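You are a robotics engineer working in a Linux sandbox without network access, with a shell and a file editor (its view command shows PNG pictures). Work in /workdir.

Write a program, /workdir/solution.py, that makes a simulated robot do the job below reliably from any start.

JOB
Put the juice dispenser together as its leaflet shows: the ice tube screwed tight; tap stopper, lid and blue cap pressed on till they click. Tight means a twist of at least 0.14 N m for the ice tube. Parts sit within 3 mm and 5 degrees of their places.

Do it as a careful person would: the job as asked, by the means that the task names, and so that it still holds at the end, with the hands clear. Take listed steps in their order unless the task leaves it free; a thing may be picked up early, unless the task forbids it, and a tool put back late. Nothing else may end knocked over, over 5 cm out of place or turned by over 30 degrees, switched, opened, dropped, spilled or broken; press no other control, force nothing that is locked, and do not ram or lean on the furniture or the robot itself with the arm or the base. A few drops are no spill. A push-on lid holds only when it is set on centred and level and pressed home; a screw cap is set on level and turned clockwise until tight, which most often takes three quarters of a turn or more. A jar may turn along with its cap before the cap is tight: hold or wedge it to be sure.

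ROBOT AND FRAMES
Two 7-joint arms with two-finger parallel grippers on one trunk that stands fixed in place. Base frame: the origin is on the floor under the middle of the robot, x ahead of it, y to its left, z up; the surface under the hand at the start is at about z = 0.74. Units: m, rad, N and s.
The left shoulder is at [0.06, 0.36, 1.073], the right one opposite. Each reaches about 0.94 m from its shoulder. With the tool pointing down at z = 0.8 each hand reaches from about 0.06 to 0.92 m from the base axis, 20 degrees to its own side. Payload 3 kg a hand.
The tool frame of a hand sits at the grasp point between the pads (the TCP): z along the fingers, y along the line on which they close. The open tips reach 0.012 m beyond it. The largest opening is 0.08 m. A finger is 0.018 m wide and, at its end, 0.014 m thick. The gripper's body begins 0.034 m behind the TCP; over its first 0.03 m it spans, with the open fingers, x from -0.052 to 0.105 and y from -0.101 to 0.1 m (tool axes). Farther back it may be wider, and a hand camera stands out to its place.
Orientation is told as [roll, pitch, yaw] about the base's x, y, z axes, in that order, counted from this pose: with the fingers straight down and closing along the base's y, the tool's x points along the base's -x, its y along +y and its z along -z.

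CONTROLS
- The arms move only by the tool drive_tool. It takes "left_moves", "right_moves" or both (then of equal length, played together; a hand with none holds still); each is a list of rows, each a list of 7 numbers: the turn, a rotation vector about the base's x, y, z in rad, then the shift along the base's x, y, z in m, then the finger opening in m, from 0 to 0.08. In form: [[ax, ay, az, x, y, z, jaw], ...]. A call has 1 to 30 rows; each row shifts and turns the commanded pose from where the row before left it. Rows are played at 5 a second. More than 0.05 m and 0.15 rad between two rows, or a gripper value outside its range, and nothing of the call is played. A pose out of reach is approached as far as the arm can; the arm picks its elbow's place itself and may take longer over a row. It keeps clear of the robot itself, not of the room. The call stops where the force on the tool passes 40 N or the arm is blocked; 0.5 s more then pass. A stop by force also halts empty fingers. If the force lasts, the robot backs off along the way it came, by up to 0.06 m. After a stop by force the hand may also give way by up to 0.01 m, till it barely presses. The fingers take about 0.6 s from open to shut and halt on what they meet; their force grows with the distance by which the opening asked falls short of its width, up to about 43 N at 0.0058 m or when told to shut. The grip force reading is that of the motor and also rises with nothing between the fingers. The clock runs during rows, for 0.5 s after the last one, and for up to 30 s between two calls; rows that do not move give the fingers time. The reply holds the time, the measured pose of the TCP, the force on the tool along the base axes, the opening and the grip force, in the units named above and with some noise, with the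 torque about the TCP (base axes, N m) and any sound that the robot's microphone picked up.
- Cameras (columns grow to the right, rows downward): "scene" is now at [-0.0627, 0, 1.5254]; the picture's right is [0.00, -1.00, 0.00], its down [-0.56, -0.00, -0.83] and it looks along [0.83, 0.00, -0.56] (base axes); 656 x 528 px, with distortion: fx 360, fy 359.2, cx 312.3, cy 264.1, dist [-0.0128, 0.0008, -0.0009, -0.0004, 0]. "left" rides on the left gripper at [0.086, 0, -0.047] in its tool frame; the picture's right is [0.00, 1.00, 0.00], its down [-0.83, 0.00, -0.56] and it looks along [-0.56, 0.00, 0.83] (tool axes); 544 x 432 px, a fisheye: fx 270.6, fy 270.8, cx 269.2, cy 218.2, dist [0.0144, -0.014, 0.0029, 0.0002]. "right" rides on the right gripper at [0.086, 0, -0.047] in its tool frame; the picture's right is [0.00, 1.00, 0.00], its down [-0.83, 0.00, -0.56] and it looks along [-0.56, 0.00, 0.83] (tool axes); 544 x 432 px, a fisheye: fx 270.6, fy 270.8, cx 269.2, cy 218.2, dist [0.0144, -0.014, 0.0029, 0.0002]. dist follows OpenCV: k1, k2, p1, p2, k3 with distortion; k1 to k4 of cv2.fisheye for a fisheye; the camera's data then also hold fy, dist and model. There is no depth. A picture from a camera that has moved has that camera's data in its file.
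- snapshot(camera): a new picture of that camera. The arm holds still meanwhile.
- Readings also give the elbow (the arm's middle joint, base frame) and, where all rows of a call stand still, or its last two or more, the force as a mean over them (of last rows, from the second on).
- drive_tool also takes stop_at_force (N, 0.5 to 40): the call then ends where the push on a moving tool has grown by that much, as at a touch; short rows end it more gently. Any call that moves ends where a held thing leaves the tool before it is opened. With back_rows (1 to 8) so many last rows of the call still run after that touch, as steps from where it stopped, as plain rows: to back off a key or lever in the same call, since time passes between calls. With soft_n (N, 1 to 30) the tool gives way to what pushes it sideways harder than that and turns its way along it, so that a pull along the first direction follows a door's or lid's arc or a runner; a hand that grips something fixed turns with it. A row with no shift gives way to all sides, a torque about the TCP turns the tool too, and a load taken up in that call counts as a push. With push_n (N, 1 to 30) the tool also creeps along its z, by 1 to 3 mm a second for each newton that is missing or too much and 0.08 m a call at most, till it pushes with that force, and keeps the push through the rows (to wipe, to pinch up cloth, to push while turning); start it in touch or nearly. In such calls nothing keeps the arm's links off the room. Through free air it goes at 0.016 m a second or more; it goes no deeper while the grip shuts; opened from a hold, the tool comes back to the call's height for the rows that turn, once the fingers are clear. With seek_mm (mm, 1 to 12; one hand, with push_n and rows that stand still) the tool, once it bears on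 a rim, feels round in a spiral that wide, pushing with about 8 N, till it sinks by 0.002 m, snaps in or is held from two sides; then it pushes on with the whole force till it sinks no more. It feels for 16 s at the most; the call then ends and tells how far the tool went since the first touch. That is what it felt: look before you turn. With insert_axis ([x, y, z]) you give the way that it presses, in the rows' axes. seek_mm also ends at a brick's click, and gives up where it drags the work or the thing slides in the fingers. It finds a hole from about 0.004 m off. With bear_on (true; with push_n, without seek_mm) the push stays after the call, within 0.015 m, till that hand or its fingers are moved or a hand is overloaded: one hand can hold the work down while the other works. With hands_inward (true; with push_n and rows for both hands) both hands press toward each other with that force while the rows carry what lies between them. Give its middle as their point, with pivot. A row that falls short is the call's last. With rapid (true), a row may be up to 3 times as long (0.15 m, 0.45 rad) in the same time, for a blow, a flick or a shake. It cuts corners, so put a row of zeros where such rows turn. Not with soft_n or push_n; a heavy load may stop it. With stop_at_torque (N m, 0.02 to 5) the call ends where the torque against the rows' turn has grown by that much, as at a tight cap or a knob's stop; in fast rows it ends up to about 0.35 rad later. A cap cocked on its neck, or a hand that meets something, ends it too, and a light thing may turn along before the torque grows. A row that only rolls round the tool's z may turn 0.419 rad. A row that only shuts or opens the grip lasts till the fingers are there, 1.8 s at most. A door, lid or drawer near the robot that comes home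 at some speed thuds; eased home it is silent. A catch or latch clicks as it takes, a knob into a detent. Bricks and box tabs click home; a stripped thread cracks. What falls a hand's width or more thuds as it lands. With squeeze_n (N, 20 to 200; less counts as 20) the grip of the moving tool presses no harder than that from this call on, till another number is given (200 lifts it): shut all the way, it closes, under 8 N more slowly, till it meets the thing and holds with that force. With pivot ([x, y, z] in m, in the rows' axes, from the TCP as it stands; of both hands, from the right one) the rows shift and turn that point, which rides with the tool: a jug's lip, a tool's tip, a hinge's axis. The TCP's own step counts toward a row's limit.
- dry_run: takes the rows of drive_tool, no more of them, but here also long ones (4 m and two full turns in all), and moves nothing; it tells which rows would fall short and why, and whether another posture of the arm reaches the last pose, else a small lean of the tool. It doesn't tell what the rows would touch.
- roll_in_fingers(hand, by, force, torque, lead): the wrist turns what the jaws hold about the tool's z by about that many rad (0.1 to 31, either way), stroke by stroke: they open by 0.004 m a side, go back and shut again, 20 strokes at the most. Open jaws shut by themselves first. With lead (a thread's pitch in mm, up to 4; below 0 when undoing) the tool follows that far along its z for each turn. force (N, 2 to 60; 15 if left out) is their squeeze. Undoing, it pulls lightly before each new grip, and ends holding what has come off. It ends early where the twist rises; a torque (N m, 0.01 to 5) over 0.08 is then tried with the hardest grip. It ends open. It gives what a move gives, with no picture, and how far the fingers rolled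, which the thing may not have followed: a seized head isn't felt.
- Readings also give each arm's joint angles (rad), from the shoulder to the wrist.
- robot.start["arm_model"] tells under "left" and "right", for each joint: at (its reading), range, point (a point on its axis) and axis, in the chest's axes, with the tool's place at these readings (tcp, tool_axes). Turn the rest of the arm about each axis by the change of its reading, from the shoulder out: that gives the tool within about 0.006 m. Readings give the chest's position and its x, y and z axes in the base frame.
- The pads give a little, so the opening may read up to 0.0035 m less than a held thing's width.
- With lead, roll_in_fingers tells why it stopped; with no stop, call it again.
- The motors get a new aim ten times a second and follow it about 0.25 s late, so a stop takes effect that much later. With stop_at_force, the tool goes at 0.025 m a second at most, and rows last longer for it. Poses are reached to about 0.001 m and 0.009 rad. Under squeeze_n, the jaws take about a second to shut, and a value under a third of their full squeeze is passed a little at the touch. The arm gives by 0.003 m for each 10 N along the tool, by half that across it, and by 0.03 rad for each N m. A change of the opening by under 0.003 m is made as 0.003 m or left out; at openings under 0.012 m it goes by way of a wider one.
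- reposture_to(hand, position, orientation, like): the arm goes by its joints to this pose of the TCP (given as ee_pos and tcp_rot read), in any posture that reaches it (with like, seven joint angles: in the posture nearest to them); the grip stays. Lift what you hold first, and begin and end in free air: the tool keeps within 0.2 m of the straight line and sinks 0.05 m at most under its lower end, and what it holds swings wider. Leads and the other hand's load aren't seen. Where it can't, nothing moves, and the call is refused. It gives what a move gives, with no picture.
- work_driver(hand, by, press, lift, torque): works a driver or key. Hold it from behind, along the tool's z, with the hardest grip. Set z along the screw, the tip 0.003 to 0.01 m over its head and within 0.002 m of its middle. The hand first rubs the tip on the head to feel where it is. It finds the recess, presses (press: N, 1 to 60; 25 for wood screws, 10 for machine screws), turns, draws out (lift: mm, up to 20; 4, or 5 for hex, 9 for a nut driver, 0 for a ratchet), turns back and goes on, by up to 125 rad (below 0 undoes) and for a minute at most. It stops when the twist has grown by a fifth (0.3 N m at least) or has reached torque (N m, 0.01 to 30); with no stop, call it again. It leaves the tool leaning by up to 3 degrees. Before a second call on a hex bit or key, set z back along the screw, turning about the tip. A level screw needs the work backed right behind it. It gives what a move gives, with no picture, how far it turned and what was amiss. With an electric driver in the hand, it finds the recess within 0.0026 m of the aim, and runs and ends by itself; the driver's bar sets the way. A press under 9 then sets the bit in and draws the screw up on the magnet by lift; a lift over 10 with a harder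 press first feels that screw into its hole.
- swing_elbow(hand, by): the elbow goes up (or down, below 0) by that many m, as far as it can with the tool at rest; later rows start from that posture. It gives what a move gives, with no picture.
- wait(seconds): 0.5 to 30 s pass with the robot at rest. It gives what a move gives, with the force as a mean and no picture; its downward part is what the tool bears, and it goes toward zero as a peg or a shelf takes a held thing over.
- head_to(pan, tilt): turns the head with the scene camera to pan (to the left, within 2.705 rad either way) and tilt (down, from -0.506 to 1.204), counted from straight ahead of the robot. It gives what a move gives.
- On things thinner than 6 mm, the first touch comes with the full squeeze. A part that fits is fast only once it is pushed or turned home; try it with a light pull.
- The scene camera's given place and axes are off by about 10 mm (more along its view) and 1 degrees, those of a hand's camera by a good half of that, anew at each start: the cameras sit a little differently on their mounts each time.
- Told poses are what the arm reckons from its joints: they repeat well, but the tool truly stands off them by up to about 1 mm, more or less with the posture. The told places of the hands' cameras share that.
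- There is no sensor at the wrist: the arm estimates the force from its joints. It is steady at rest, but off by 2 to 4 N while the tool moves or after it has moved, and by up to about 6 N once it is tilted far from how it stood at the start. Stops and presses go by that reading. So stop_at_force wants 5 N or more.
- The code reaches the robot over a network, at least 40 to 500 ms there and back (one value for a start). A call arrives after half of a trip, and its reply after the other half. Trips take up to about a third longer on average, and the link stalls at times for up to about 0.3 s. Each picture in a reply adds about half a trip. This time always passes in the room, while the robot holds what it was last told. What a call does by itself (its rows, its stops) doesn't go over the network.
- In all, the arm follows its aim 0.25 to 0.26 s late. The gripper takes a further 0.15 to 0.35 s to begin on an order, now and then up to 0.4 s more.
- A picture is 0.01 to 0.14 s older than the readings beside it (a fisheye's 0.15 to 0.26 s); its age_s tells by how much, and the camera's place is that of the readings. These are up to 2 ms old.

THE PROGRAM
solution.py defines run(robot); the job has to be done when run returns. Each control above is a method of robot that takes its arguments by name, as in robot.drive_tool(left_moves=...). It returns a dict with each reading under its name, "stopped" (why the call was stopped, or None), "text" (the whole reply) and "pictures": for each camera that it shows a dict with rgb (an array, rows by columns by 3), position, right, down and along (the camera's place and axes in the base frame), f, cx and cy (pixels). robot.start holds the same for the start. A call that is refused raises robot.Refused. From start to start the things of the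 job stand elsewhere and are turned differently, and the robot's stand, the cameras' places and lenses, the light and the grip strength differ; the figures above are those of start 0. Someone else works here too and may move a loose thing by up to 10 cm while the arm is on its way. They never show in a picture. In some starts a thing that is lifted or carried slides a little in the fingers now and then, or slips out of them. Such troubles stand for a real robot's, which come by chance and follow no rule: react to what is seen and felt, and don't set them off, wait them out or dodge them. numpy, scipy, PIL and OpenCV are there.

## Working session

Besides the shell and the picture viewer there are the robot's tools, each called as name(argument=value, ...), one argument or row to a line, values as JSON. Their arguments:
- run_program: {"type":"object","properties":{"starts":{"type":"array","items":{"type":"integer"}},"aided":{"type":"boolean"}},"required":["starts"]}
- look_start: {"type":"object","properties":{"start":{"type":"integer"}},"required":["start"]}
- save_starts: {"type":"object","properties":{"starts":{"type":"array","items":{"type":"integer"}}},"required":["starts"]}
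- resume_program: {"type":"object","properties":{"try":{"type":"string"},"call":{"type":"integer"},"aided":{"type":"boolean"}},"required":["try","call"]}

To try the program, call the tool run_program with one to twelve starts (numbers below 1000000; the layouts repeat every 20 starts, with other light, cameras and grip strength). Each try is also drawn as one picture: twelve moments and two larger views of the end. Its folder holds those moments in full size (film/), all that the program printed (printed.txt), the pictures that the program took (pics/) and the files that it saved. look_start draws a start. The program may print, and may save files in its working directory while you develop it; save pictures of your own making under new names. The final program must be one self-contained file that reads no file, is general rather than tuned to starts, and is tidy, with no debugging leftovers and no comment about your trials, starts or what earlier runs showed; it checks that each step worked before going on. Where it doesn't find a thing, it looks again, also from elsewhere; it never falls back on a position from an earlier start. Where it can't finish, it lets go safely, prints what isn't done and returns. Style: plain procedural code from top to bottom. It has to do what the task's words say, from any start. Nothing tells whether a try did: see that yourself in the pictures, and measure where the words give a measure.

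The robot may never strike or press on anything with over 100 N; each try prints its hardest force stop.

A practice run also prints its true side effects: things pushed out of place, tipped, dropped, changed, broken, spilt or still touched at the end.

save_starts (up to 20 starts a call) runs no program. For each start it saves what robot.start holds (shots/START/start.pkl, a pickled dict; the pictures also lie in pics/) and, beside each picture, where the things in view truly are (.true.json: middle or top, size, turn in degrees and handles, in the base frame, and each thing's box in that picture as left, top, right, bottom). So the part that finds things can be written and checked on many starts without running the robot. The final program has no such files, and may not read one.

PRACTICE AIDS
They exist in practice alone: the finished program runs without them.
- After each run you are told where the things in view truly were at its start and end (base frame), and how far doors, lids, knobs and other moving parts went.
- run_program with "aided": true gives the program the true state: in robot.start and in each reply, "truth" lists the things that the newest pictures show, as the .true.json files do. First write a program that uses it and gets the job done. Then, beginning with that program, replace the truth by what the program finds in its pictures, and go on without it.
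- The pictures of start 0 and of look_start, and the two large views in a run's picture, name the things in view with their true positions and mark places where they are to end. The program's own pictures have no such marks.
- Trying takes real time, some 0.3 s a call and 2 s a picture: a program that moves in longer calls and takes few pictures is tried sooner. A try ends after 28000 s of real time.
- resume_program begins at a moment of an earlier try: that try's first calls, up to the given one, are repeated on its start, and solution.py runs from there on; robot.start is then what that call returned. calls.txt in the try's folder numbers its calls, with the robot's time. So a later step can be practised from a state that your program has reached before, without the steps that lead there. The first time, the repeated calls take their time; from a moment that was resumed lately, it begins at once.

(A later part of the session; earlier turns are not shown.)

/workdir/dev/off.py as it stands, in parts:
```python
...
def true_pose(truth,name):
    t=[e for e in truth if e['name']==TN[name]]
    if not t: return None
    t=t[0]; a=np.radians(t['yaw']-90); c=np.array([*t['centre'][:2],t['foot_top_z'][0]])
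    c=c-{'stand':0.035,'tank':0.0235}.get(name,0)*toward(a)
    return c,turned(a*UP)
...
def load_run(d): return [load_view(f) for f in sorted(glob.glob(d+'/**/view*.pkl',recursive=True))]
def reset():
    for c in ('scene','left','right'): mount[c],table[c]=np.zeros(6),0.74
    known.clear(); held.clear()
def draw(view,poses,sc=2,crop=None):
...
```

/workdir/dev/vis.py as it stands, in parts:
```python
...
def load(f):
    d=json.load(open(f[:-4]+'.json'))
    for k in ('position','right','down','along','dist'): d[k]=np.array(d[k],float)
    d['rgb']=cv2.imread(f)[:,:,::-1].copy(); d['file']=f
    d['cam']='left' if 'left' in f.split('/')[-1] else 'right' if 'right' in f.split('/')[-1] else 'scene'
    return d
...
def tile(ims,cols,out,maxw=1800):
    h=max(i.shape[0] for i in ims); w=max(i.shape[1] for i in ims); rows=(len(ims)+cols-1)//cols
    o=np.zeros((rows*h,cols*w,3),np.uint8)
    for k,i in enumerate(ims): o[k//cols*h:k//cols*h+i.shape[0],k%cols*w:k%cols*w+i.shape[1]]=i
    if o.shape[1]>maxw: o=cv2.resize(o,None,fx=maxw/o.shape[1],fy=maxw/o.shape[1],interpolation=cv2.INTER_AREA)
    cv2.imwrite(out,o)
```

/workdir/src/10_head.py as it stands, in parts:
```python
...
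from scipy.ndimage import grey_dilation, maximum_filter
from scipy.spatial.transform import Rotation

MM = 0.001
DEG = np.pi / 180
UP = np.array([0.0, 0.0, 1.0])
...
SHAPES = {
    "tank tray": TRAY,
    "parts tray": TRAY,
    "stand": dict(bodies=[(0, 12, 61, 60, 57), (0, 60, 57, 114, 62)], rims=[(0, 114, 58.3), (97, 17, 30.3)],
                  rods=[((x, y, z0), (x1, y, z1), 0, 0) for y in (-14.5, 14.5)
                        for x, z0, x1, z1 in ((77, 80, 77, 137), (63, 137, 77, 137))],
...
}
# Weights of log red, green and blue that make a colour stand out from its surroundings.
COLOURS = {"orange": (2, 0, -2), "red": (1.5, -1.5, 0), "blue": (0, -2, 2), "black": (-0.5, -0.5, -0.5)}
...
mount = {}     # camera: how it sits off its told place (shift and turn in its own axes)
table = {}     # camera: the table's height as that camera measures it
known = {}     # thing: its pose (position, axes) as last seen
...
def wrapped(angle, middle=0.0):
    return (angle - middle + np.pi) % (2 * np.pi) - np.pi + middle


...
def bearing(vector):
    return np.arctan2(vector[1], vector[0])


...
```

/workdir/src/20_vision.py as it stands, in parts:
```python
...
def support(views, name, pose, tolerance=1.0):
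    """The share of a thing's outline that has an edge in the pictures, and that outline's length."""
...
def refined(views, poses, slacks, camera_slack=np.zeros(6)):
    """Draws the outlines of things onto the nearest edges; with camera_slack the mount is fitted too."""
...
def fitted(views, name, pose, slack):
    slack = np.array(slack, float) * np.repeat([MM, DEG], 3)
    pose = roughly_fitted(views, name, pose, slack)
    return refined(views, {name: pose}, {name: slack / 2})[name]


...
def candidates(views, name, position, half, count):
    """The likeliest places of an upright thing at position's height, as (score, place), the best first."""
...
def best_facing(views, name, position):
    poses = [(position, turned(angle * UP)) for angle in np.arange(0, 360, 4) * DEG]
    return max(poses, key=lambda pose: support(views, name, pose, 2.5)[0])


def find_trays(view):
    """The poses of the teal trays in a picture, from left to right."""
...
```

run_program(
  starts=[0,2,5,8,12,17],
  aided=true,
)

```text
start 0: the program ran to its end; ended at 70 s after 45 calls; force stops 0; side effects: none; picture: runs/014_start0/film.png
truly, at the start (base frame, m): dispenser stand middle [0.761, 0.157, 0.808], turned 82.0 degrees; drip cup middle [0.653, -0.084, 0.754], turned -92.0 degrees; drip grid middle [0.652, -0.179, 0.773], turned -92.0 degrees; dispenser tank middle [0.757, 0.461, 0.811], turned -91.0 degrees; tap stopper middle [0.721, -0.146, 0.759], turned -92.0 degrees; ice tube middle [0.818, 0.339, 0.828], turned -91.0 degrees; dispenser lid middle [0.81, -0.106, 0.759], turned -92.0 degrees; ice tube cap middle [0.768, -0.228, 0.753], turned -92.0 degrees; dispenser parts tray middle [0.74, -0.152, 0.754], turned -92.0 degrees; dispenser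 tank tray middle [0.735, 0.421, 0.747], turned -91.0 degrees
truly, at the end (base frame, m): dispenser stand middle [0.761, 0.157, 0.808], turned 82.0 degrees; drip cup middle [0.653, -0.084, 0.754], turned -92.0 degrees; drip grid middle [0.652, -0.179, 0.773], turned -92.0 degrees; dispenser tank middle [0.757, 0.461, 0.811], turned -91.0 degrees; tap stopper middle [0.721, -0.146, 0.759], turned -92.0 degrees; ice tube middle [0.818, 0.339, 0.828], turned -91.0 degrees; dispenser lid middle [0.81, -0.106, 0.759], turned -92.0 degrees; ice tube cap middle [0.768, -0.228, 0.753], turned -92.0 degrees
[(array([0.75650003, 0.44699993, 0.74      ]), array([[1., 0., 0.],
       [0., 1., 0.],
       [0., 0., 1.]])), (array([ 0.74973955, -0.13620329,  0.74      ]), array([[ 0.99972969,  0.02324945,  0.        ],
       [-0.02324945,  0.99972969,  0.        ],
       [ 0.        ,  0.        ,  1.        ]]))]

start 2: the program ran to its end; ended at 66 s after 44 calls; force stops 0; side effects: none; picture: runs/014_start2/film.png
truly, at the start (base frame, m): dispenser stand middle [0.403, 0.067, 0.808], turned -60.0 degrees; drip cup middle [0.354, -0.133, 0.754], turned -90.0 degrees; drip grid middle [0.356, -0.228, 0.773], turned -90.0 degrees; dispenser tank middle [0.465, 0.379, 0.811], turned -92.0 degrees; tap stopper middle [0.424, -0.192, 0.759], turned -90.0 degrees; ice tube middle [0.523, 0.256, 0.828], turned -92.0 degrees; dispenser lid middle [0.512, -0.149, 0.759], turned -90.0 degrees; ice tube cap middle [0.474, -0.272, 0.753], turned -90.0 degrees; dispenser leaflet middle [0.743, 0.042, 0.873], turned -83.0 degrees; dispenser parts tray middle [0.444, -0.197, 0.754], turned -90.0 degrees; ripe mango bottle middle [0.535, -0.61, 0.814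], turned -40.0 degrees
truly, at the end (base frame, m): dispenser stand middle [0.403, 0.067, 0.808], turned -60.0 degrees; drip cup middle [0.354, -0.133, 0.754], turned -90.0 degrees; drip grid middle [0.356, -0.228, 0.773], turned -90.0 degrees; dispenser tank middle [0.465, 0.379, 0.811], turned -92.0 degrees; tap stopper middle [0.424, -0.192, 0.759], turned -90.0 degrees; ice tube middle [0.523, 0.256, 0.828], turned -92.0 degrees; dispenser lid middle [0.512, -0.149, 0.759], turned -90.0 degrees; ice tube cap middle [0.474, -0.272, 0.753], turned -90.0 degrees; dispenser tank tray middle [0.441, 0.34, 0.747], turned -92.0 degrees; ripe mango bottle middle [0.535, -0.61, 0.814], turned -40.0 degrees; dispenser parts tray middle [0.444, -0.197, 0.754], turned -90.0 degrees; green mango bottle middle [0.535, -0.695, 0.814], turned -15.0 degrees
[(array([0.4383333 , 0.33927604, 0.74      ]), array([[ 0.99899904,  0.04473157,  0.        ],
       [-0.04473157,  0.99899904,  0.        ],
       [ 0.        ,  0.        ,  1.        ]])), (array([ 0.43399998, -0.19200001,  0.74      ]), array([[1., 0., 0.],
       [0., 1., 0.],
       [0., 0., 1.]]))]

start 5: the program ran to its end; ended at 59 s after 44 calls; force stops 0; side effects: none; picture: runs/014_start5/film.png
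truly, at the start (base frame, m): dispenser stand middle [0.413, 0.262, 0.808], turned 140.0 degrees; drip cup middle [0.35, 0.055, 0.754], turned -92.0 degrees; drip grid middle [0.349, -0.04, 0.773], turned -92.0 degrees; dispenser tank middle [0.454, 0.586, 0.811], turned -96.0 degrees; tap stopper middle [0.419, -0.007, 0.759], turned -92.0 degrees; ice tube middle [0.505, 0.46, 0.828], turned -96.0 degrees; dispenser lid middle [0.508, 0.033, 0.759], turned -92.0 degrees; ice tube cap middle [0.466, -0.089, 0.753], turned -92.0 degrees; dispenser leaflet middle [0.729, 0.25, 0.873], turned -93.0 degrees; dispenser tank tray middle [0.428, 0.548, 0.747], turned -96.0 degrees; dispenser parts tray middle [0.438, -0.013, 0.754], turned -92.0 degrees
truly, at the end (base frame, m): dispenser stand middle [0.413, 0.262, 0.808], turned 140.0 degrees; drip cup middle [0.35, 0.055, 0.754], turned -92.0 degrees; drip grid middle [0.349, -0.04, 0.773], turned -92.0 degrees; dispenser tank middle [0.454, 0.586, 0.811], turned -96.0 degrees; tap stopper middle [0.419, -0.007, 0.759], turned -92.0 degrees; ice tube middle [0.505, 0.46, 0.828], turned -96.0 degrees; dispenser lid middle [0.508, 0.033, 0.759], turned -92.0 degrees; ice tube cap middle [0.466, -0.089, 0.753], turned -92.0 degrees; ripe mango bottle middle [0.535, -0.41, 0.814], turned -40.0 degrees; green mango bottle middle [0.535, -0.495, 0.814], turned -15.0 degrees; mango milk bottle middle [0.535, -0.58, 0.814], turned 60.0 degrees; dispenser tank tray middle [0.428, 0.548, 0.747], turned -96.0 degrees; green mango bottle middle [0.695, -0.41, 0.814], turned 10.0 degrees
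[(array([0.43962255, 0.53875628, 0.74      ]), array([[ 0.99527465,  0.09709983,  0.        ],
       [-0.09709983,  0.99527465,  0.        ],
       [ 0.        ,  0.        ,  1.        ]])), (array([ 0.44882264, -0.03743289,  0.74      ]), array([[ 0.99920096,  0.03996792,  0.        ],
       [-0.03996792,  0.99920096,  0.        ],
       [ 0.        ,  0.        ,  1.        ]]))]

start 8: the program ran to its end; ended at 64 s after 45 calls; force stops 0; side effects: none; picture: runs/014_start8/film.png
truly, at the start (base frame, m): dispenser stand middle [0.681, 0.126, 0.808], turned -78.0 degrees; drip cup middle [0.605, -0.085, 0.754], turned -90.0 degrees; drip grid middle [0.607, -0.18, 0.773], turned -90.0 degrees; dispenser tank middle [0.719, 0.435, 0.811], turned -90.0 degrees; tap stopper middle [0.675, -0.145, 0.759], turned -90.0 degrees; ice tube middle [0.782, 0.315, 0.828], turned -90.0 degrees; dispenser lid middle [0.763, -0.102, 0.759], turned -90.0 degrees; ice tube cap middle [0.725, -0.225, 0.753], turned -90.0 degrees; dispenser parts tray middle [0.695, -0.15, 0.754], turned -90.0 degrees; dispenser tank tray middle [0.697, 0.395, 0.747], turned -90.0 degrees
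truly, at the end (base frame, m): dispenser stand middle [0.681, 0.126, 0.808], turned -78.0 degrees; drip cup middle [0.605, -0.085, 0.754], turned -90.0 degrees; drip grid middle [0.607, -0.18, 0.773], turned -90.0 degrees; dispenser tank middle [0.719, 0.435, 0.811], turned -90.0 degrees; tap stopper middle [0.675, -0.145, 0.759], turned -90.0 degrees; ice tube middle [0.782, 0.315, 0.828], turned -90.0 degrees; dispenser lid middle [0.763, -0.102, 0.759], turned -90.0 degrees; ice tube cap middle [0.725, -0.225, 0.753], turned -90.0 degrees
[(array([0.67758145, 0.42132273, 0.74      ]), array([[ 0.99967143, -0.02563266,  0.        ],
       [ 0.02563266,  0.99967143,  0.        ],
       [ 0.        ,  0.        ,  1.        ]])), (array([ 0.69524636, -0.1306372 ,  0.74      ]), array([[ 0.99948011, -0.03224146,  0.        ],
       [ 0.03224146,  0.99948011,  0.        ],
       [ 0.        ,  0.        ,  1.        ]]))]

start 12: the program ran to its end; ended at 60 s after 44 calls; force stops 0; side effects: none; picture: runs/014_start12/film.png
truly, at the start (base frame, m): dispenser stand middle [0.507, 0.165, 0.808], turned 169.0 degrees; drip cup middle [0.357, -0.045, 0.754], turned -88.0 degrees; drip grid middle [0.362, -0.14, 0.773], turned -88.0 degrees; dispenser tank middle [0.448, 0.466, 0.811], turned -87.0 degrees; tap stopper middle [0.429, -0.103, 0.759], turned -88.0 degrees; ice tube middle [0.517, 0.349, 0.828], turned -87.0 degrees; dispenser lid middle [0.516, -0.057, 0.759], turned -88.0 degrees; ice tube cap middle [0.481, -0.181, 0.753], turned -88.0 degrees; dispenser leaflet middle [0.754, 0.196, 0.873], turned -95.0 degrees; dispenser parts tray middle [0.449, -0.107, 0.754], turned -88.0 degrees; ripe mango bottle middle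 [0.535, -0.51, 0.814], turned -40.0 degrees
truly, at the end (base frame, m): dispenser stand middle [0.507, 0.165, 0.808], turned 169.0 degrees; drip cup middle [0.357, -0.045, 0.754], turned -88.0 degrees; drip grid middle [0.362, -0.14, 0.773], turned -88.0 degrees; dispenser tank middle [0.448, 0.466, 0.811], turned -87.0 degrees; tap stopper middle [0.429, -0.103, 0.759], turned -88.0 degrees; ice tube middle [0.517, 0.349, 0.828], turned -87.0 degrees; dispenser lid middle [0.516, -0.057, 0.759], turned -88.0 degrees; ice tube cap middle [0.481, -0.181, 0.753], turned -88.0 degrees; ripe mango bottle middle [0.535, -0.51, 0.814], turned -40.0 degrees; dispenser tank tray middle [0.428, 0.425, 0.747], turned -87.0 degrees; green mango bottle middle [0.535, -0.595, 0.814], turned -15.0 degrees; mango milk bottle middle [0.535, -0.68, 0.814], turned 60.0 degrees
[(array([0.42183396, 0.43640485, 0.74      ]), array([[ 0.99837133, -0.05704985,  0.        ],
       [ 0.05704985,  0.99837133,  0.        ],
       [ 0.        ,  0.        ,  1.        ]])), (array([ 0.43655845, -0.0903453 ,  0.74      ]), array([[ 0.99905615, -0.04343739,  0.        ],
       [ 0.04343739,  0.99905615,  0.        ],
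       [ 0.        ,  0.        ,  1.        ]]))]

start 17: the program ran to its end; ended at 61 s after 44 calls; force stops 0; side effects: none; picture: runs/014_start17/film.png
truly, at the start (base frame, m): dispenser stand middle [0.575, 0.114, 0.808], turned 163.0 degrees; drip cup middle [0.45, -0.117, 0.754], turned -89.0 degrees; drip grid middle [0.454, -0.212, 0.773], turned -89.0 degrees; dispenser tank middle [0.559, 0.445, 0.811], turned -93.0 degrees; tap stopper middle [0.521, -0.176, 0.759], turned -89.0 degrees; ice tube middle [0.617, 0.322, 0.828], turned -93.0 degrees; dispenser lid middle [0.608, -0.13, 0.759], turned -89.0 degrees; ice tube cap middle [0.573, -0.254, 0.753], turned -89.0 degrees; dispenser leaflet middle [0.828, 0.037, 0.873], turned -86.0 degrees; dispenser parts tray middle [0.542, -0.18, 0.754], turned -89.0 degrees; dispenser tank tray middle [0.535, 0.406, 0.747], turned -93.0 degrees
truly, at the end (base frame, m): dispenser stand middle [0.575, 0.114, 0.808], turned 163.0 degrees; drip cup middle [0.45, -0.117, 0.754], turned -89.0 degrees; drip grid middle [0.454, -0.212, 0.773], turned -89.0 degrees; dispenser tank middle [0.559, 0.445, 0.811], turned -93.0 degrees; tap stopper middle [0.521, -0.176, 0.759], turned -89.0 degrees; ice tube middle [0.617, 0.322, 0.828], turned -93.0 degrees; dispenser lid middle [0.608, -0.13, 0.759], turned -89.0 degrees; ice tube cap middle [0.573, -0.254, 0.753], turned -89.0 degrees; dispenser tank tray middle [0.535, 0.406, 0.747], turned -93.0 degrees; ripe mango bottle middle [0.635, -0.56, 0.814], turned -40.0 degrees
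[(array([0.53622928, 0.40092041, 0.74      ]), array([[ 0.99936286,  0.0356915 ,  0.        ],
       [-0.0356915 ,  0.99936286,  0.        ],
       [ 0.        ,  0.        ,  1.        ]])), (array([ 0.54422673, -0.18689517,  0.74      ]), array([[ 0.99926118, -0.03843311,  0.        ],
       [ 0.03843311,  0.99926118,  0.        ],
       [ 0.        ,  0.        ,  1.        ]]))]
```

```bash
cd /workdir; ls runs/014_start0 runs/014_start0/* | head -60; cat > dev/t2.py <<'E'
exec(open('dev/off.py').read())
ims=[]
for s in (0,2,5,8,12,17):
    V=load_run(f'runs/014_start{s}'); reset()
    T=sum((v['truth'] for v in V),[])
    for k in (1,2,9,7):
        ims.append(cv2.resize(V[k]['rgb'][::-1,::-1,::-1],None,fx=0.6,fy=0.6,interpolation=cv2.INTER_AREA))
    print(s,[round(v['grain'],2) for v in V])
ims=[ims[i*4+k] for k in range(4) for i in range(6)]
tile(ims,6,'dev/a.png',1700)
E
python3 dev/t2.py
```

```text
runs/014_start0/calls.txt
runs/014_start0/film.png
runs/014_start0/printed.txt
runs/014_start0/solution.py
runs/014_start0/view000.pkl
runs/014_start0/view001.pkl
runs/014_start0/view002.pkl
runs/014_start0/view003.pkl
runs/014_start0/view004.pkl
runs/014_start0/view005.pkl
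runs/014_start0/view006.pkl
runs/014_start0/view007.pkl
runs/014_start0/view008.pkl
runs/014_start0/view009.pkl
runs/014_start0/view010.pkl
runs/014_start0/view011.pkl

runs/014_start0:
calls.txt
film
film.png
pics
printed.txt
solution.py
view000.pkl
view001.pkl
view002.pkl
view003.pkl
view004.pkl
view005.pkl
view006.pkl
view007.pkl
view008.pkl
view009.pkl
view010.pkl
view011.pkl

runs/014_start0/film:
00_0s.png
01_6s.png
02_7s.png
03_20s.png
04_26s.png
05_32s.png
06_38s.png
07_46s.png
08_51s.png
09_63s.png
10_70s.png
11_70s.png

runs/014_start0/pics:
000_left.json
000_left.png
000_right.json
000_right.png
000_scene.json
000_scene.png
006_scene.json
006_scene.png
0 [np.float32(0.78), np.float32(0.88), np.float32(0.63), np.float32(0.92), np.float32(1.01), np.float32(0.73), np.float32(0.67), np.float32(1.23), np.float32(1.1), np.float32(1.23), np.float32(1.26), np.float32(1.24)]
2 [np.float32(0.58), np.float32(1.12), np.float32(1.02), np.float32(1.14), np.float32(1.34), np.float32(0.96), np.float32(0.9), np.float32(0.85), np.float32(0.64), np.float32(0.88), np.float32(0.77), np.float32(0.83)]
5 [np.float32(0.77), np.float32(1.14), np.float32(0.91), np.float32(1.25), np.float32(1.35), np.float32(1.0), np.float32(0.95), np.float32(1.21), np.float32(0.99), np.float32(1.27), np.float32(1.24), np.float32(1.17)]
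8 [np.float32(0.58), np.float32(0.79), np.float32(0.71), np.float32(0.86), np.float32(0.94), np.float32(0.69), np.float32(0.63), np.float32(1.53), np.float32(1.43), np.float32(1.54), np.float32(1.64), np.float32(1.57)]
12 [np.float32(0.59), np.float32(0.98), np.float32(0.8), np.float32(1.0), np.float32(1.11), np.float32(0.82), np.float32(0.76), np.float32(0.84), np.float32(0.65), np.float32(0.86), np.float32(0.78), np.float32(0.77)]
17 [np.float32(1.01), np.float32(1.52), np.float32(1.48), np.float32(1.55), np.float32(1.65), np.float32(1.39), np.float32(1.31), np.float32(0.89), np.float32(0.73), np.float32(1.0), np.float32(0.88), np.float32(0.88)]
```

View /workdir/dev/a.png

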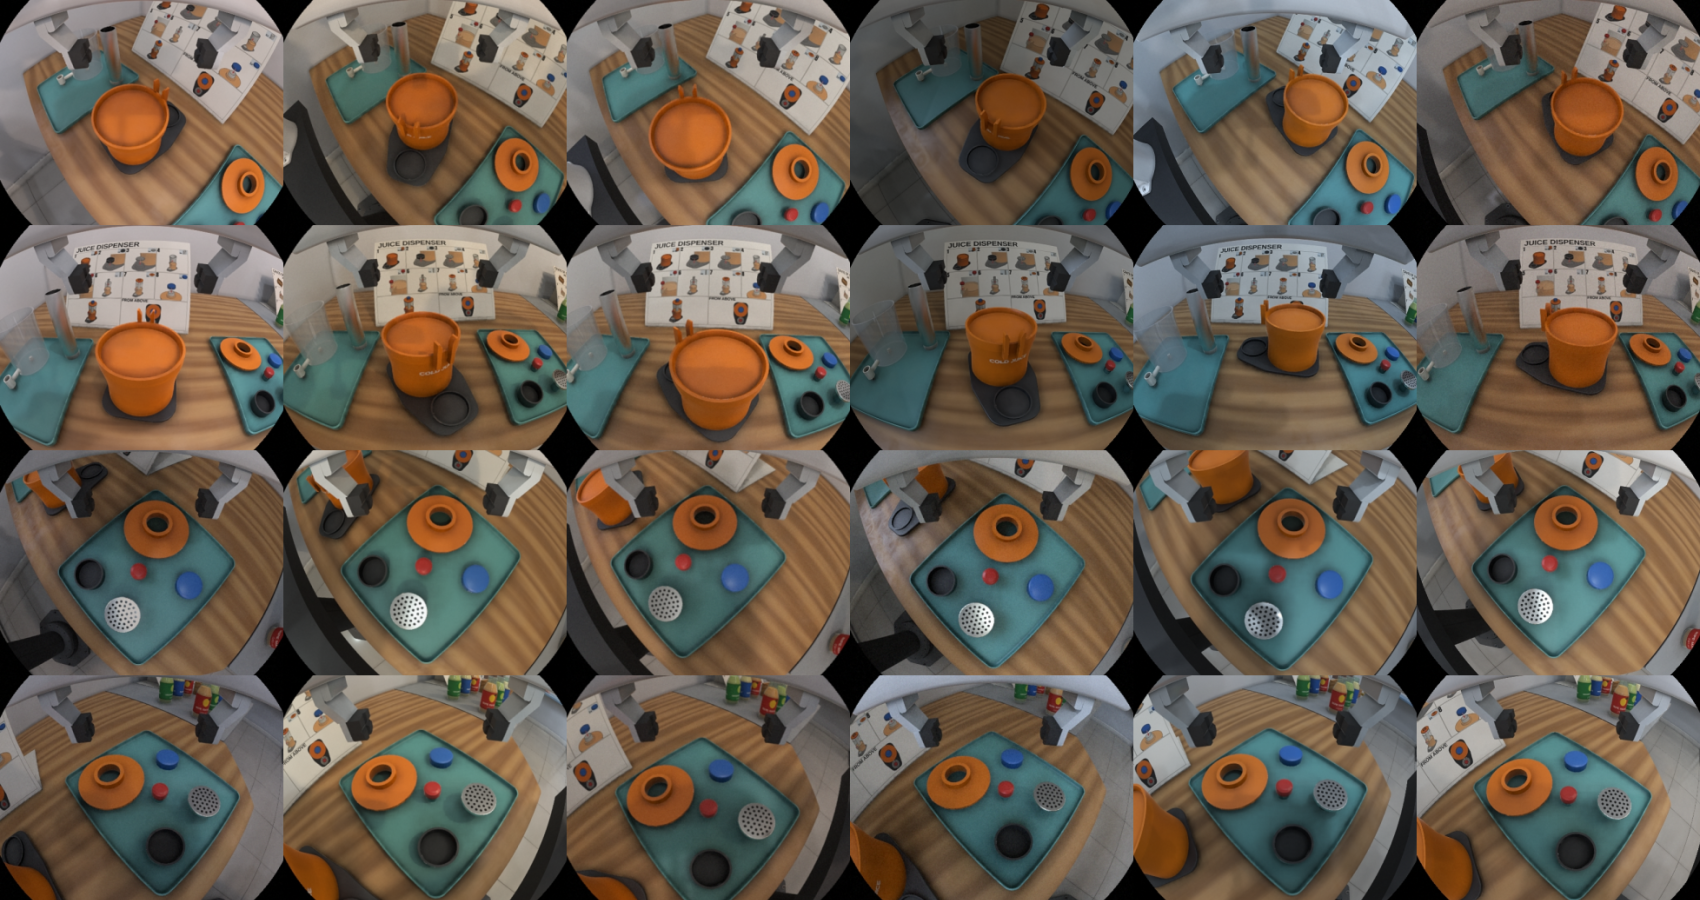

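```bash
cd /workdir; cat > src/40_find.py <<'E'

# ---------------------------------------------------------------- finding things

def rest_height(camera, name):
    return table[camera] + SHAPES[name]["rest"] * MM


def found(views, name, around, half, lifts=(0,)):
    """Searches pictures for an upright thing within half (mm) of a place; gives the best pose and its score."""
    spots = [spot for lift in lifts for spot in candidates(views, name, around + lift * MM * UP, half, 2)]
    results = []
    for score, position in sorted(spots, key=lambda spot: -spot[0])[:2]:
        pose = best_facing(views, name, position) if name in FACING else (position, np.eye(3))
        pose = fitted(views, name, pose, (5, 5, 1 + max(lifts) / 2, 0, 0, 6 * (name in FACING)))
        results.append((score * support(views, name, pose)[0], pose))
    return max(results, key=lambda result: result[0])


def calibrate(views, anchor, around, others):
    """Works out how a hand's camera sits on its mount, from pictures of the same things taken from all sides."""
    hand = views[0]["camera"]
    mount[hand] = np.zeros(6)
    around = np.array([*around[:2], rest_height(hand, anchor)])
    places = [found([view], anchor, around, 130, (-16, -8, 0, 8, 16))[1][0] for view in views]

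    def misfit(guess):
        errors = [(place + view["axes"] @ guess[3:] - guess[:3]) / (2 * MM) for view, place in zip(views, places)]
        return np.concatenate([*errors, guess[3:] / (20 * MM), [(guess[2] - around[2]) / MM]])

    rough = least_squares(misfit, [*np.median(places, 0), 0, 0, 0], loss="soft_l1", x_scale=MM)
    mount[hand][:3] = rough.x[3:]
    poses = {}
    for name in (anchor, *others):
        score, pose = found(views, name, np.array([*rough.x[:2], rest_height(hand, name)]), 10 if name == anchor else 260)
        print(name, round(score, 2), end=' ')
        if score > 0.15:
            known[name] = poses[name] = pose
    print('rough', np.round(rough.fun[:-4].std() * 2, 1), mount[hand][:3] / MM)
    for _ in range(2):
        slacks = {name: np.array([5 * MM, 5 * MM, 0.5 * MM, 0, 0, 5 * DEG * (name in FACING)]) for name in poses}
        poses = refined(views, poses, slacks, np.repeat([10 * MM, DEG], 3))
        known.update(poses)
E
sed -i 's/^from scipy.spatial/from scipy.optimize import least_squares\nfrom scipy.spatial/; s/^# Weights of log red/FACING = ("stand", "tank", "tank tray", "parts tray")  # things that are not round\n# Weights of log red/' src/10_head.py
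cat > dev/t3.py <<'E'
exec(open('dev/off.py').read())
out={}
for d in sys.argv[1:]:
    V=load_run(d); reset(); T=sum((v['truth'] for v in V),[])
    tr=find_trays(V[0]); gap=(tr[0][0]+tr[1][0])/2
    print('==',d)
    for vs,a,c,o in ((V[1:5],'stand',gap,()),(V[7:11],'lid',tr[1][0],('cup','grid','stopper','cap'))):
        t0=time.time(); calibrate(vs,a,c,o); h=vs[0]['camera']
        print('  ',h,'mount',mount[h][:3]/MM,mount[h][3:]/DEG,'t %.1f'%(time.time()-t0),'told-ee',np.mean([v['told']-v['position'] for v in vs],0)/MM)
        for n in (a,*o):
            tp=true_pose(T,n); p=known[n]
            print('     ',n,(p[0]-tp[0])/MM,round(wrapped(bearing(p[1][:,0])-bearing(tp[1][:,0]))/DEG,1) if n in FACING else '',np.array([support([v],n,p)[0] for v in vs]))
    out[d]=(dict(mount),dict(known))
pickle.dump(out,open('dev/cal.pkl','wb'))
E
python3 dev/t3.py runs/014_start*
```

```text
== runs/014_start0
stand 0.77 rough 6.0 [ 1.47  0.46 -1.2 ]
   left mount [ 0.03  2.78 -1.03] [-0.12  0.2  -0.01] t 4.9 told-ee [ 0.16  0.17 -0.18]
      stand [ 0.48 -1.17  2.04] 0.6 [0.81 0.77 0.86 0.79]
lid 1.21 cup 1.11 grid 1.04 stopper 0.75 cap 0.76 rough 0.3 [ 1.81 -0.22 -1.05]
   right mount [ 2.11  1.07 -1.89] [ 0.3  -0.09 -0.04] t 5.1 told-ee [ 0.23 -1.18  0.27]
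      lid [-0.29 -0.28  0.08]  [0.85 0.85 0.88 0.81]
      cup [-0.09  0.36 -0.04]  [0.86 0.89 0.78 0.75]
      grid [-0.66  0.64 -0.39]  [0.63 0.75 0.87 0.81]
      stopper [-0.51  0.31  0.19]  [0.56 0.55 0.37 0.56]
      cap [ 0.09 -0.09 -0.48]  [0.59 0.55 0.61 0.46]
== runs/014_start12
stand 0.95 rough 0.6 [-4.01  3.66 -9.01]
   left mount [-3.07  3.99 -9.73] [-0.05 -0.34 -0.04] t 4.9 told-ee [-0.21  0.21 -0.18]
      stand [ 0.47 -0.54  1.4 ] -0.2 [0.77 0.68 0.86 0.79]
lid 1.27 cup 1.2 grid 1.11 stopper 0.76 cap 0.79 rough 0.4 [-1.19  7.88 13.28]
   right mount [-1.24  7.86 13.24] [ 0.03  0.   -0.06] t 5.1 told-ee [ 0.66 -1.3   0.15]
      lid [-1.2   0.3  -0.12]  [0.85 0.85 0.9  0.88]
      cup [-0.36 -0.62  0.19]  [0.87 0.9  0.83 0.77]
      grid [-0.02 -0.12 -0.  ]  [0.76 0.72 0.91 0.79]
      stopper [-0.6   0.34  0.32]  [0.57 0.57 0.31 0.55]
      cap [0.57 0.3  0.48]  [0.6  0.52 0.6  0.53]
== runs/014_start17
stand 0.94 rough 0.4 [10.9  -1.28 -0.94]
   left mount [11.34  1.63 -1.79] [ 0.65 -0.14 -0.07] t 6.6 told-ee [-0.09 -0.15 -0.27]
      stand [-0.    0.53  0.83] 0.0 [0.77 0.66 0.82 0.79]
lid 1.24 cup 1.21 grid 1.07 stopper 0.78 cap 0.82 rough 0.3 [ 5.72 -2.91 -1.98]
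   right mount [ 5.57 -1.54 -2.96] [ 0.31  0.06 -0.27] t 5.7 told-ee [ 1.57 -0.33  0.27]
      lid [-0.03 -0.73  0.2 ]  [0.87 0.86 0.88 0.86]
      cup [-0.06 -0.66  0.39]  [0.89 0.93 0.82 0.84]
      grid [ 0.11 -0.35 -0.03]  [0.68 0.76 0.88 0.8 ]
      stopper [0.49 0.36 0.06]  [0.59 0.61 0.38 0.49]
      cap [ 0.18 -0.37  0.33]  [0.63 0.49 0.63 0.55]
== runs/014_start2
stand 0.96 rough 0.6 [ 1.79 -6.46 -6.49]
   left mount [ 0.72 -2.68 -7.49] [ 0.81  0.16 -0.05] t 6.6 told-ee [-0.13 -0.22 -0.11]
      stand [ 0.06 -0.35  1.31] 0.1 [0.8  0.7  0.86 0.79]
lid 1.18 cup 1.04 grid 1.03 stopper 0.76 cap 0.76 rough 0.6 [2.08 2.96 8.57]
   right mount [-1.46  2.52  8.79] [-0.02  0.92 -0.22] t 5.3 told-ee [1.   1.07 0.1 ]
      lid [-0.89  0.62 -0.34]  [0.83 0.83 0.88 0.85]
      cup [-1.03 -0.3  -0.07]  [0.86 0.91 0.82 0.75]
      grid [ 0.2  -0.08 -0.23]  [0.77 0.74 0.9  0.81]
      stopper [-0.14 -0.07 -0.13]  [0.56 0.54 0.42 0.59]
      cap [0.53 0.87 0.56]  [0.6  0.47 0.58 0.53]
== runs/014_start5
stand 1.01 rough 0.3 [-3.8  -0.16  0.23]
   left mount [-2.36  2.66 -1.1 ] [ 0.53 -0.38 -0.11] t 6.2 told-ee [-0.01  0.04 -0.32]
      stand [0.3  0.57 1.73] 0.5 [0.83 0.77 0.85 0.79]
lid 1.05 cup 1.11 grid 0.98 stopper 0.73 cap 0.67 rough 0.8 [-1.23  1.84  1.69]
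   right mount [-0.3   2.04  1.04] [ 0.   -0.29 -0.89] t 5.2 told-ee [ 1.1  -0.75  0.01]
      lid [-0.73  0.07  0.35]  [0.82 0.81 0.85 0.79]
      cup [ 0.18 -0.75  0.68]  [0.86 0.89 0.72 0.67]
      grid [ 0.62 -0.59  0.43]  [0.77 0.78 0.89 0.79]
      stopper [-0.49 -0.33  0.54]  [0.5  0.54 0.42 0.51]
      cap [0.06 0.57 0.93]  [0.54 0.45 0.49 0.53]
== runs/014_start8
stand 1.0 rough 0.4 [ 2.6  -1.21 -1.97]
   left mount [ 3.47 -0.28 -2.87] [ 0.05 -0.23 -0.3 ] t 6.9 told-ee [-0.37  0.11 -0.34]
      stand [ 0.27 -0.03  1.47] -0.0 [0.77 0.75 0.82 0.79]
lid 1.04 cup 0.94 grid 0.91 stopper 0.69 cap 0.74 rough 0.8 [-0.94  3.98 -4.92]
   right mount [-2.59  2.4  -4.98] [-0.35  0.46  0.69] t 5.3 told-ee [ 1.67 -0.28  0.2 ]
      lid [-0.06  1.29  0.77]  [0.81 0.8  0.85 0.8 ]
      cup [-0.02  0.09  0.81]  [0.83 0.86 0.73 0.79]
      grid [0.45 0.59 0.6 ]  [0.59 0.67 0.85 0.75]
      stopper [0.4  1.35 1.02]  [0.49 0.47 0.44 0.53]
      cap [ 1.26  0.51 -0.35]  [0.62 0.49 0.62 0.41]
```

```bash
cd /workdir; cat > dev/t4.py <<'E'
exec(open('dev/off.py').read())
C=pickle.load(open('dev/cal.pkl','rb'))
ims=[]
for d,ks in (('runs/014_start2',(1,2,4)),('runs/014_start12',(1,2,4))):
    V=load_run(d); reset(); mount.update(C[d][0]); known.update(C[d][1])
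    for k in ks: ims.append(draw(V[k],{'stand':known['stand']},2.4,12))
tile(ims,3,'dev/a.png',1600)
ims=[]
d='runs/014_start2'
V=load_run(d); reset(); mount.update(C[d][0]); known.update(C[d][1])
for k in (8,10):
  for n in ('cup','grid','stopper','cap','lid'):
    ims.append(draw(V[k],{n:known[n]},2.2 if n=='lid' else 5 if n=='stopper' else 3.3,12))
tile(ims,5,'dev/b.png',1700)
E
python3 dev/t4.py
```

```text
(no output)
```

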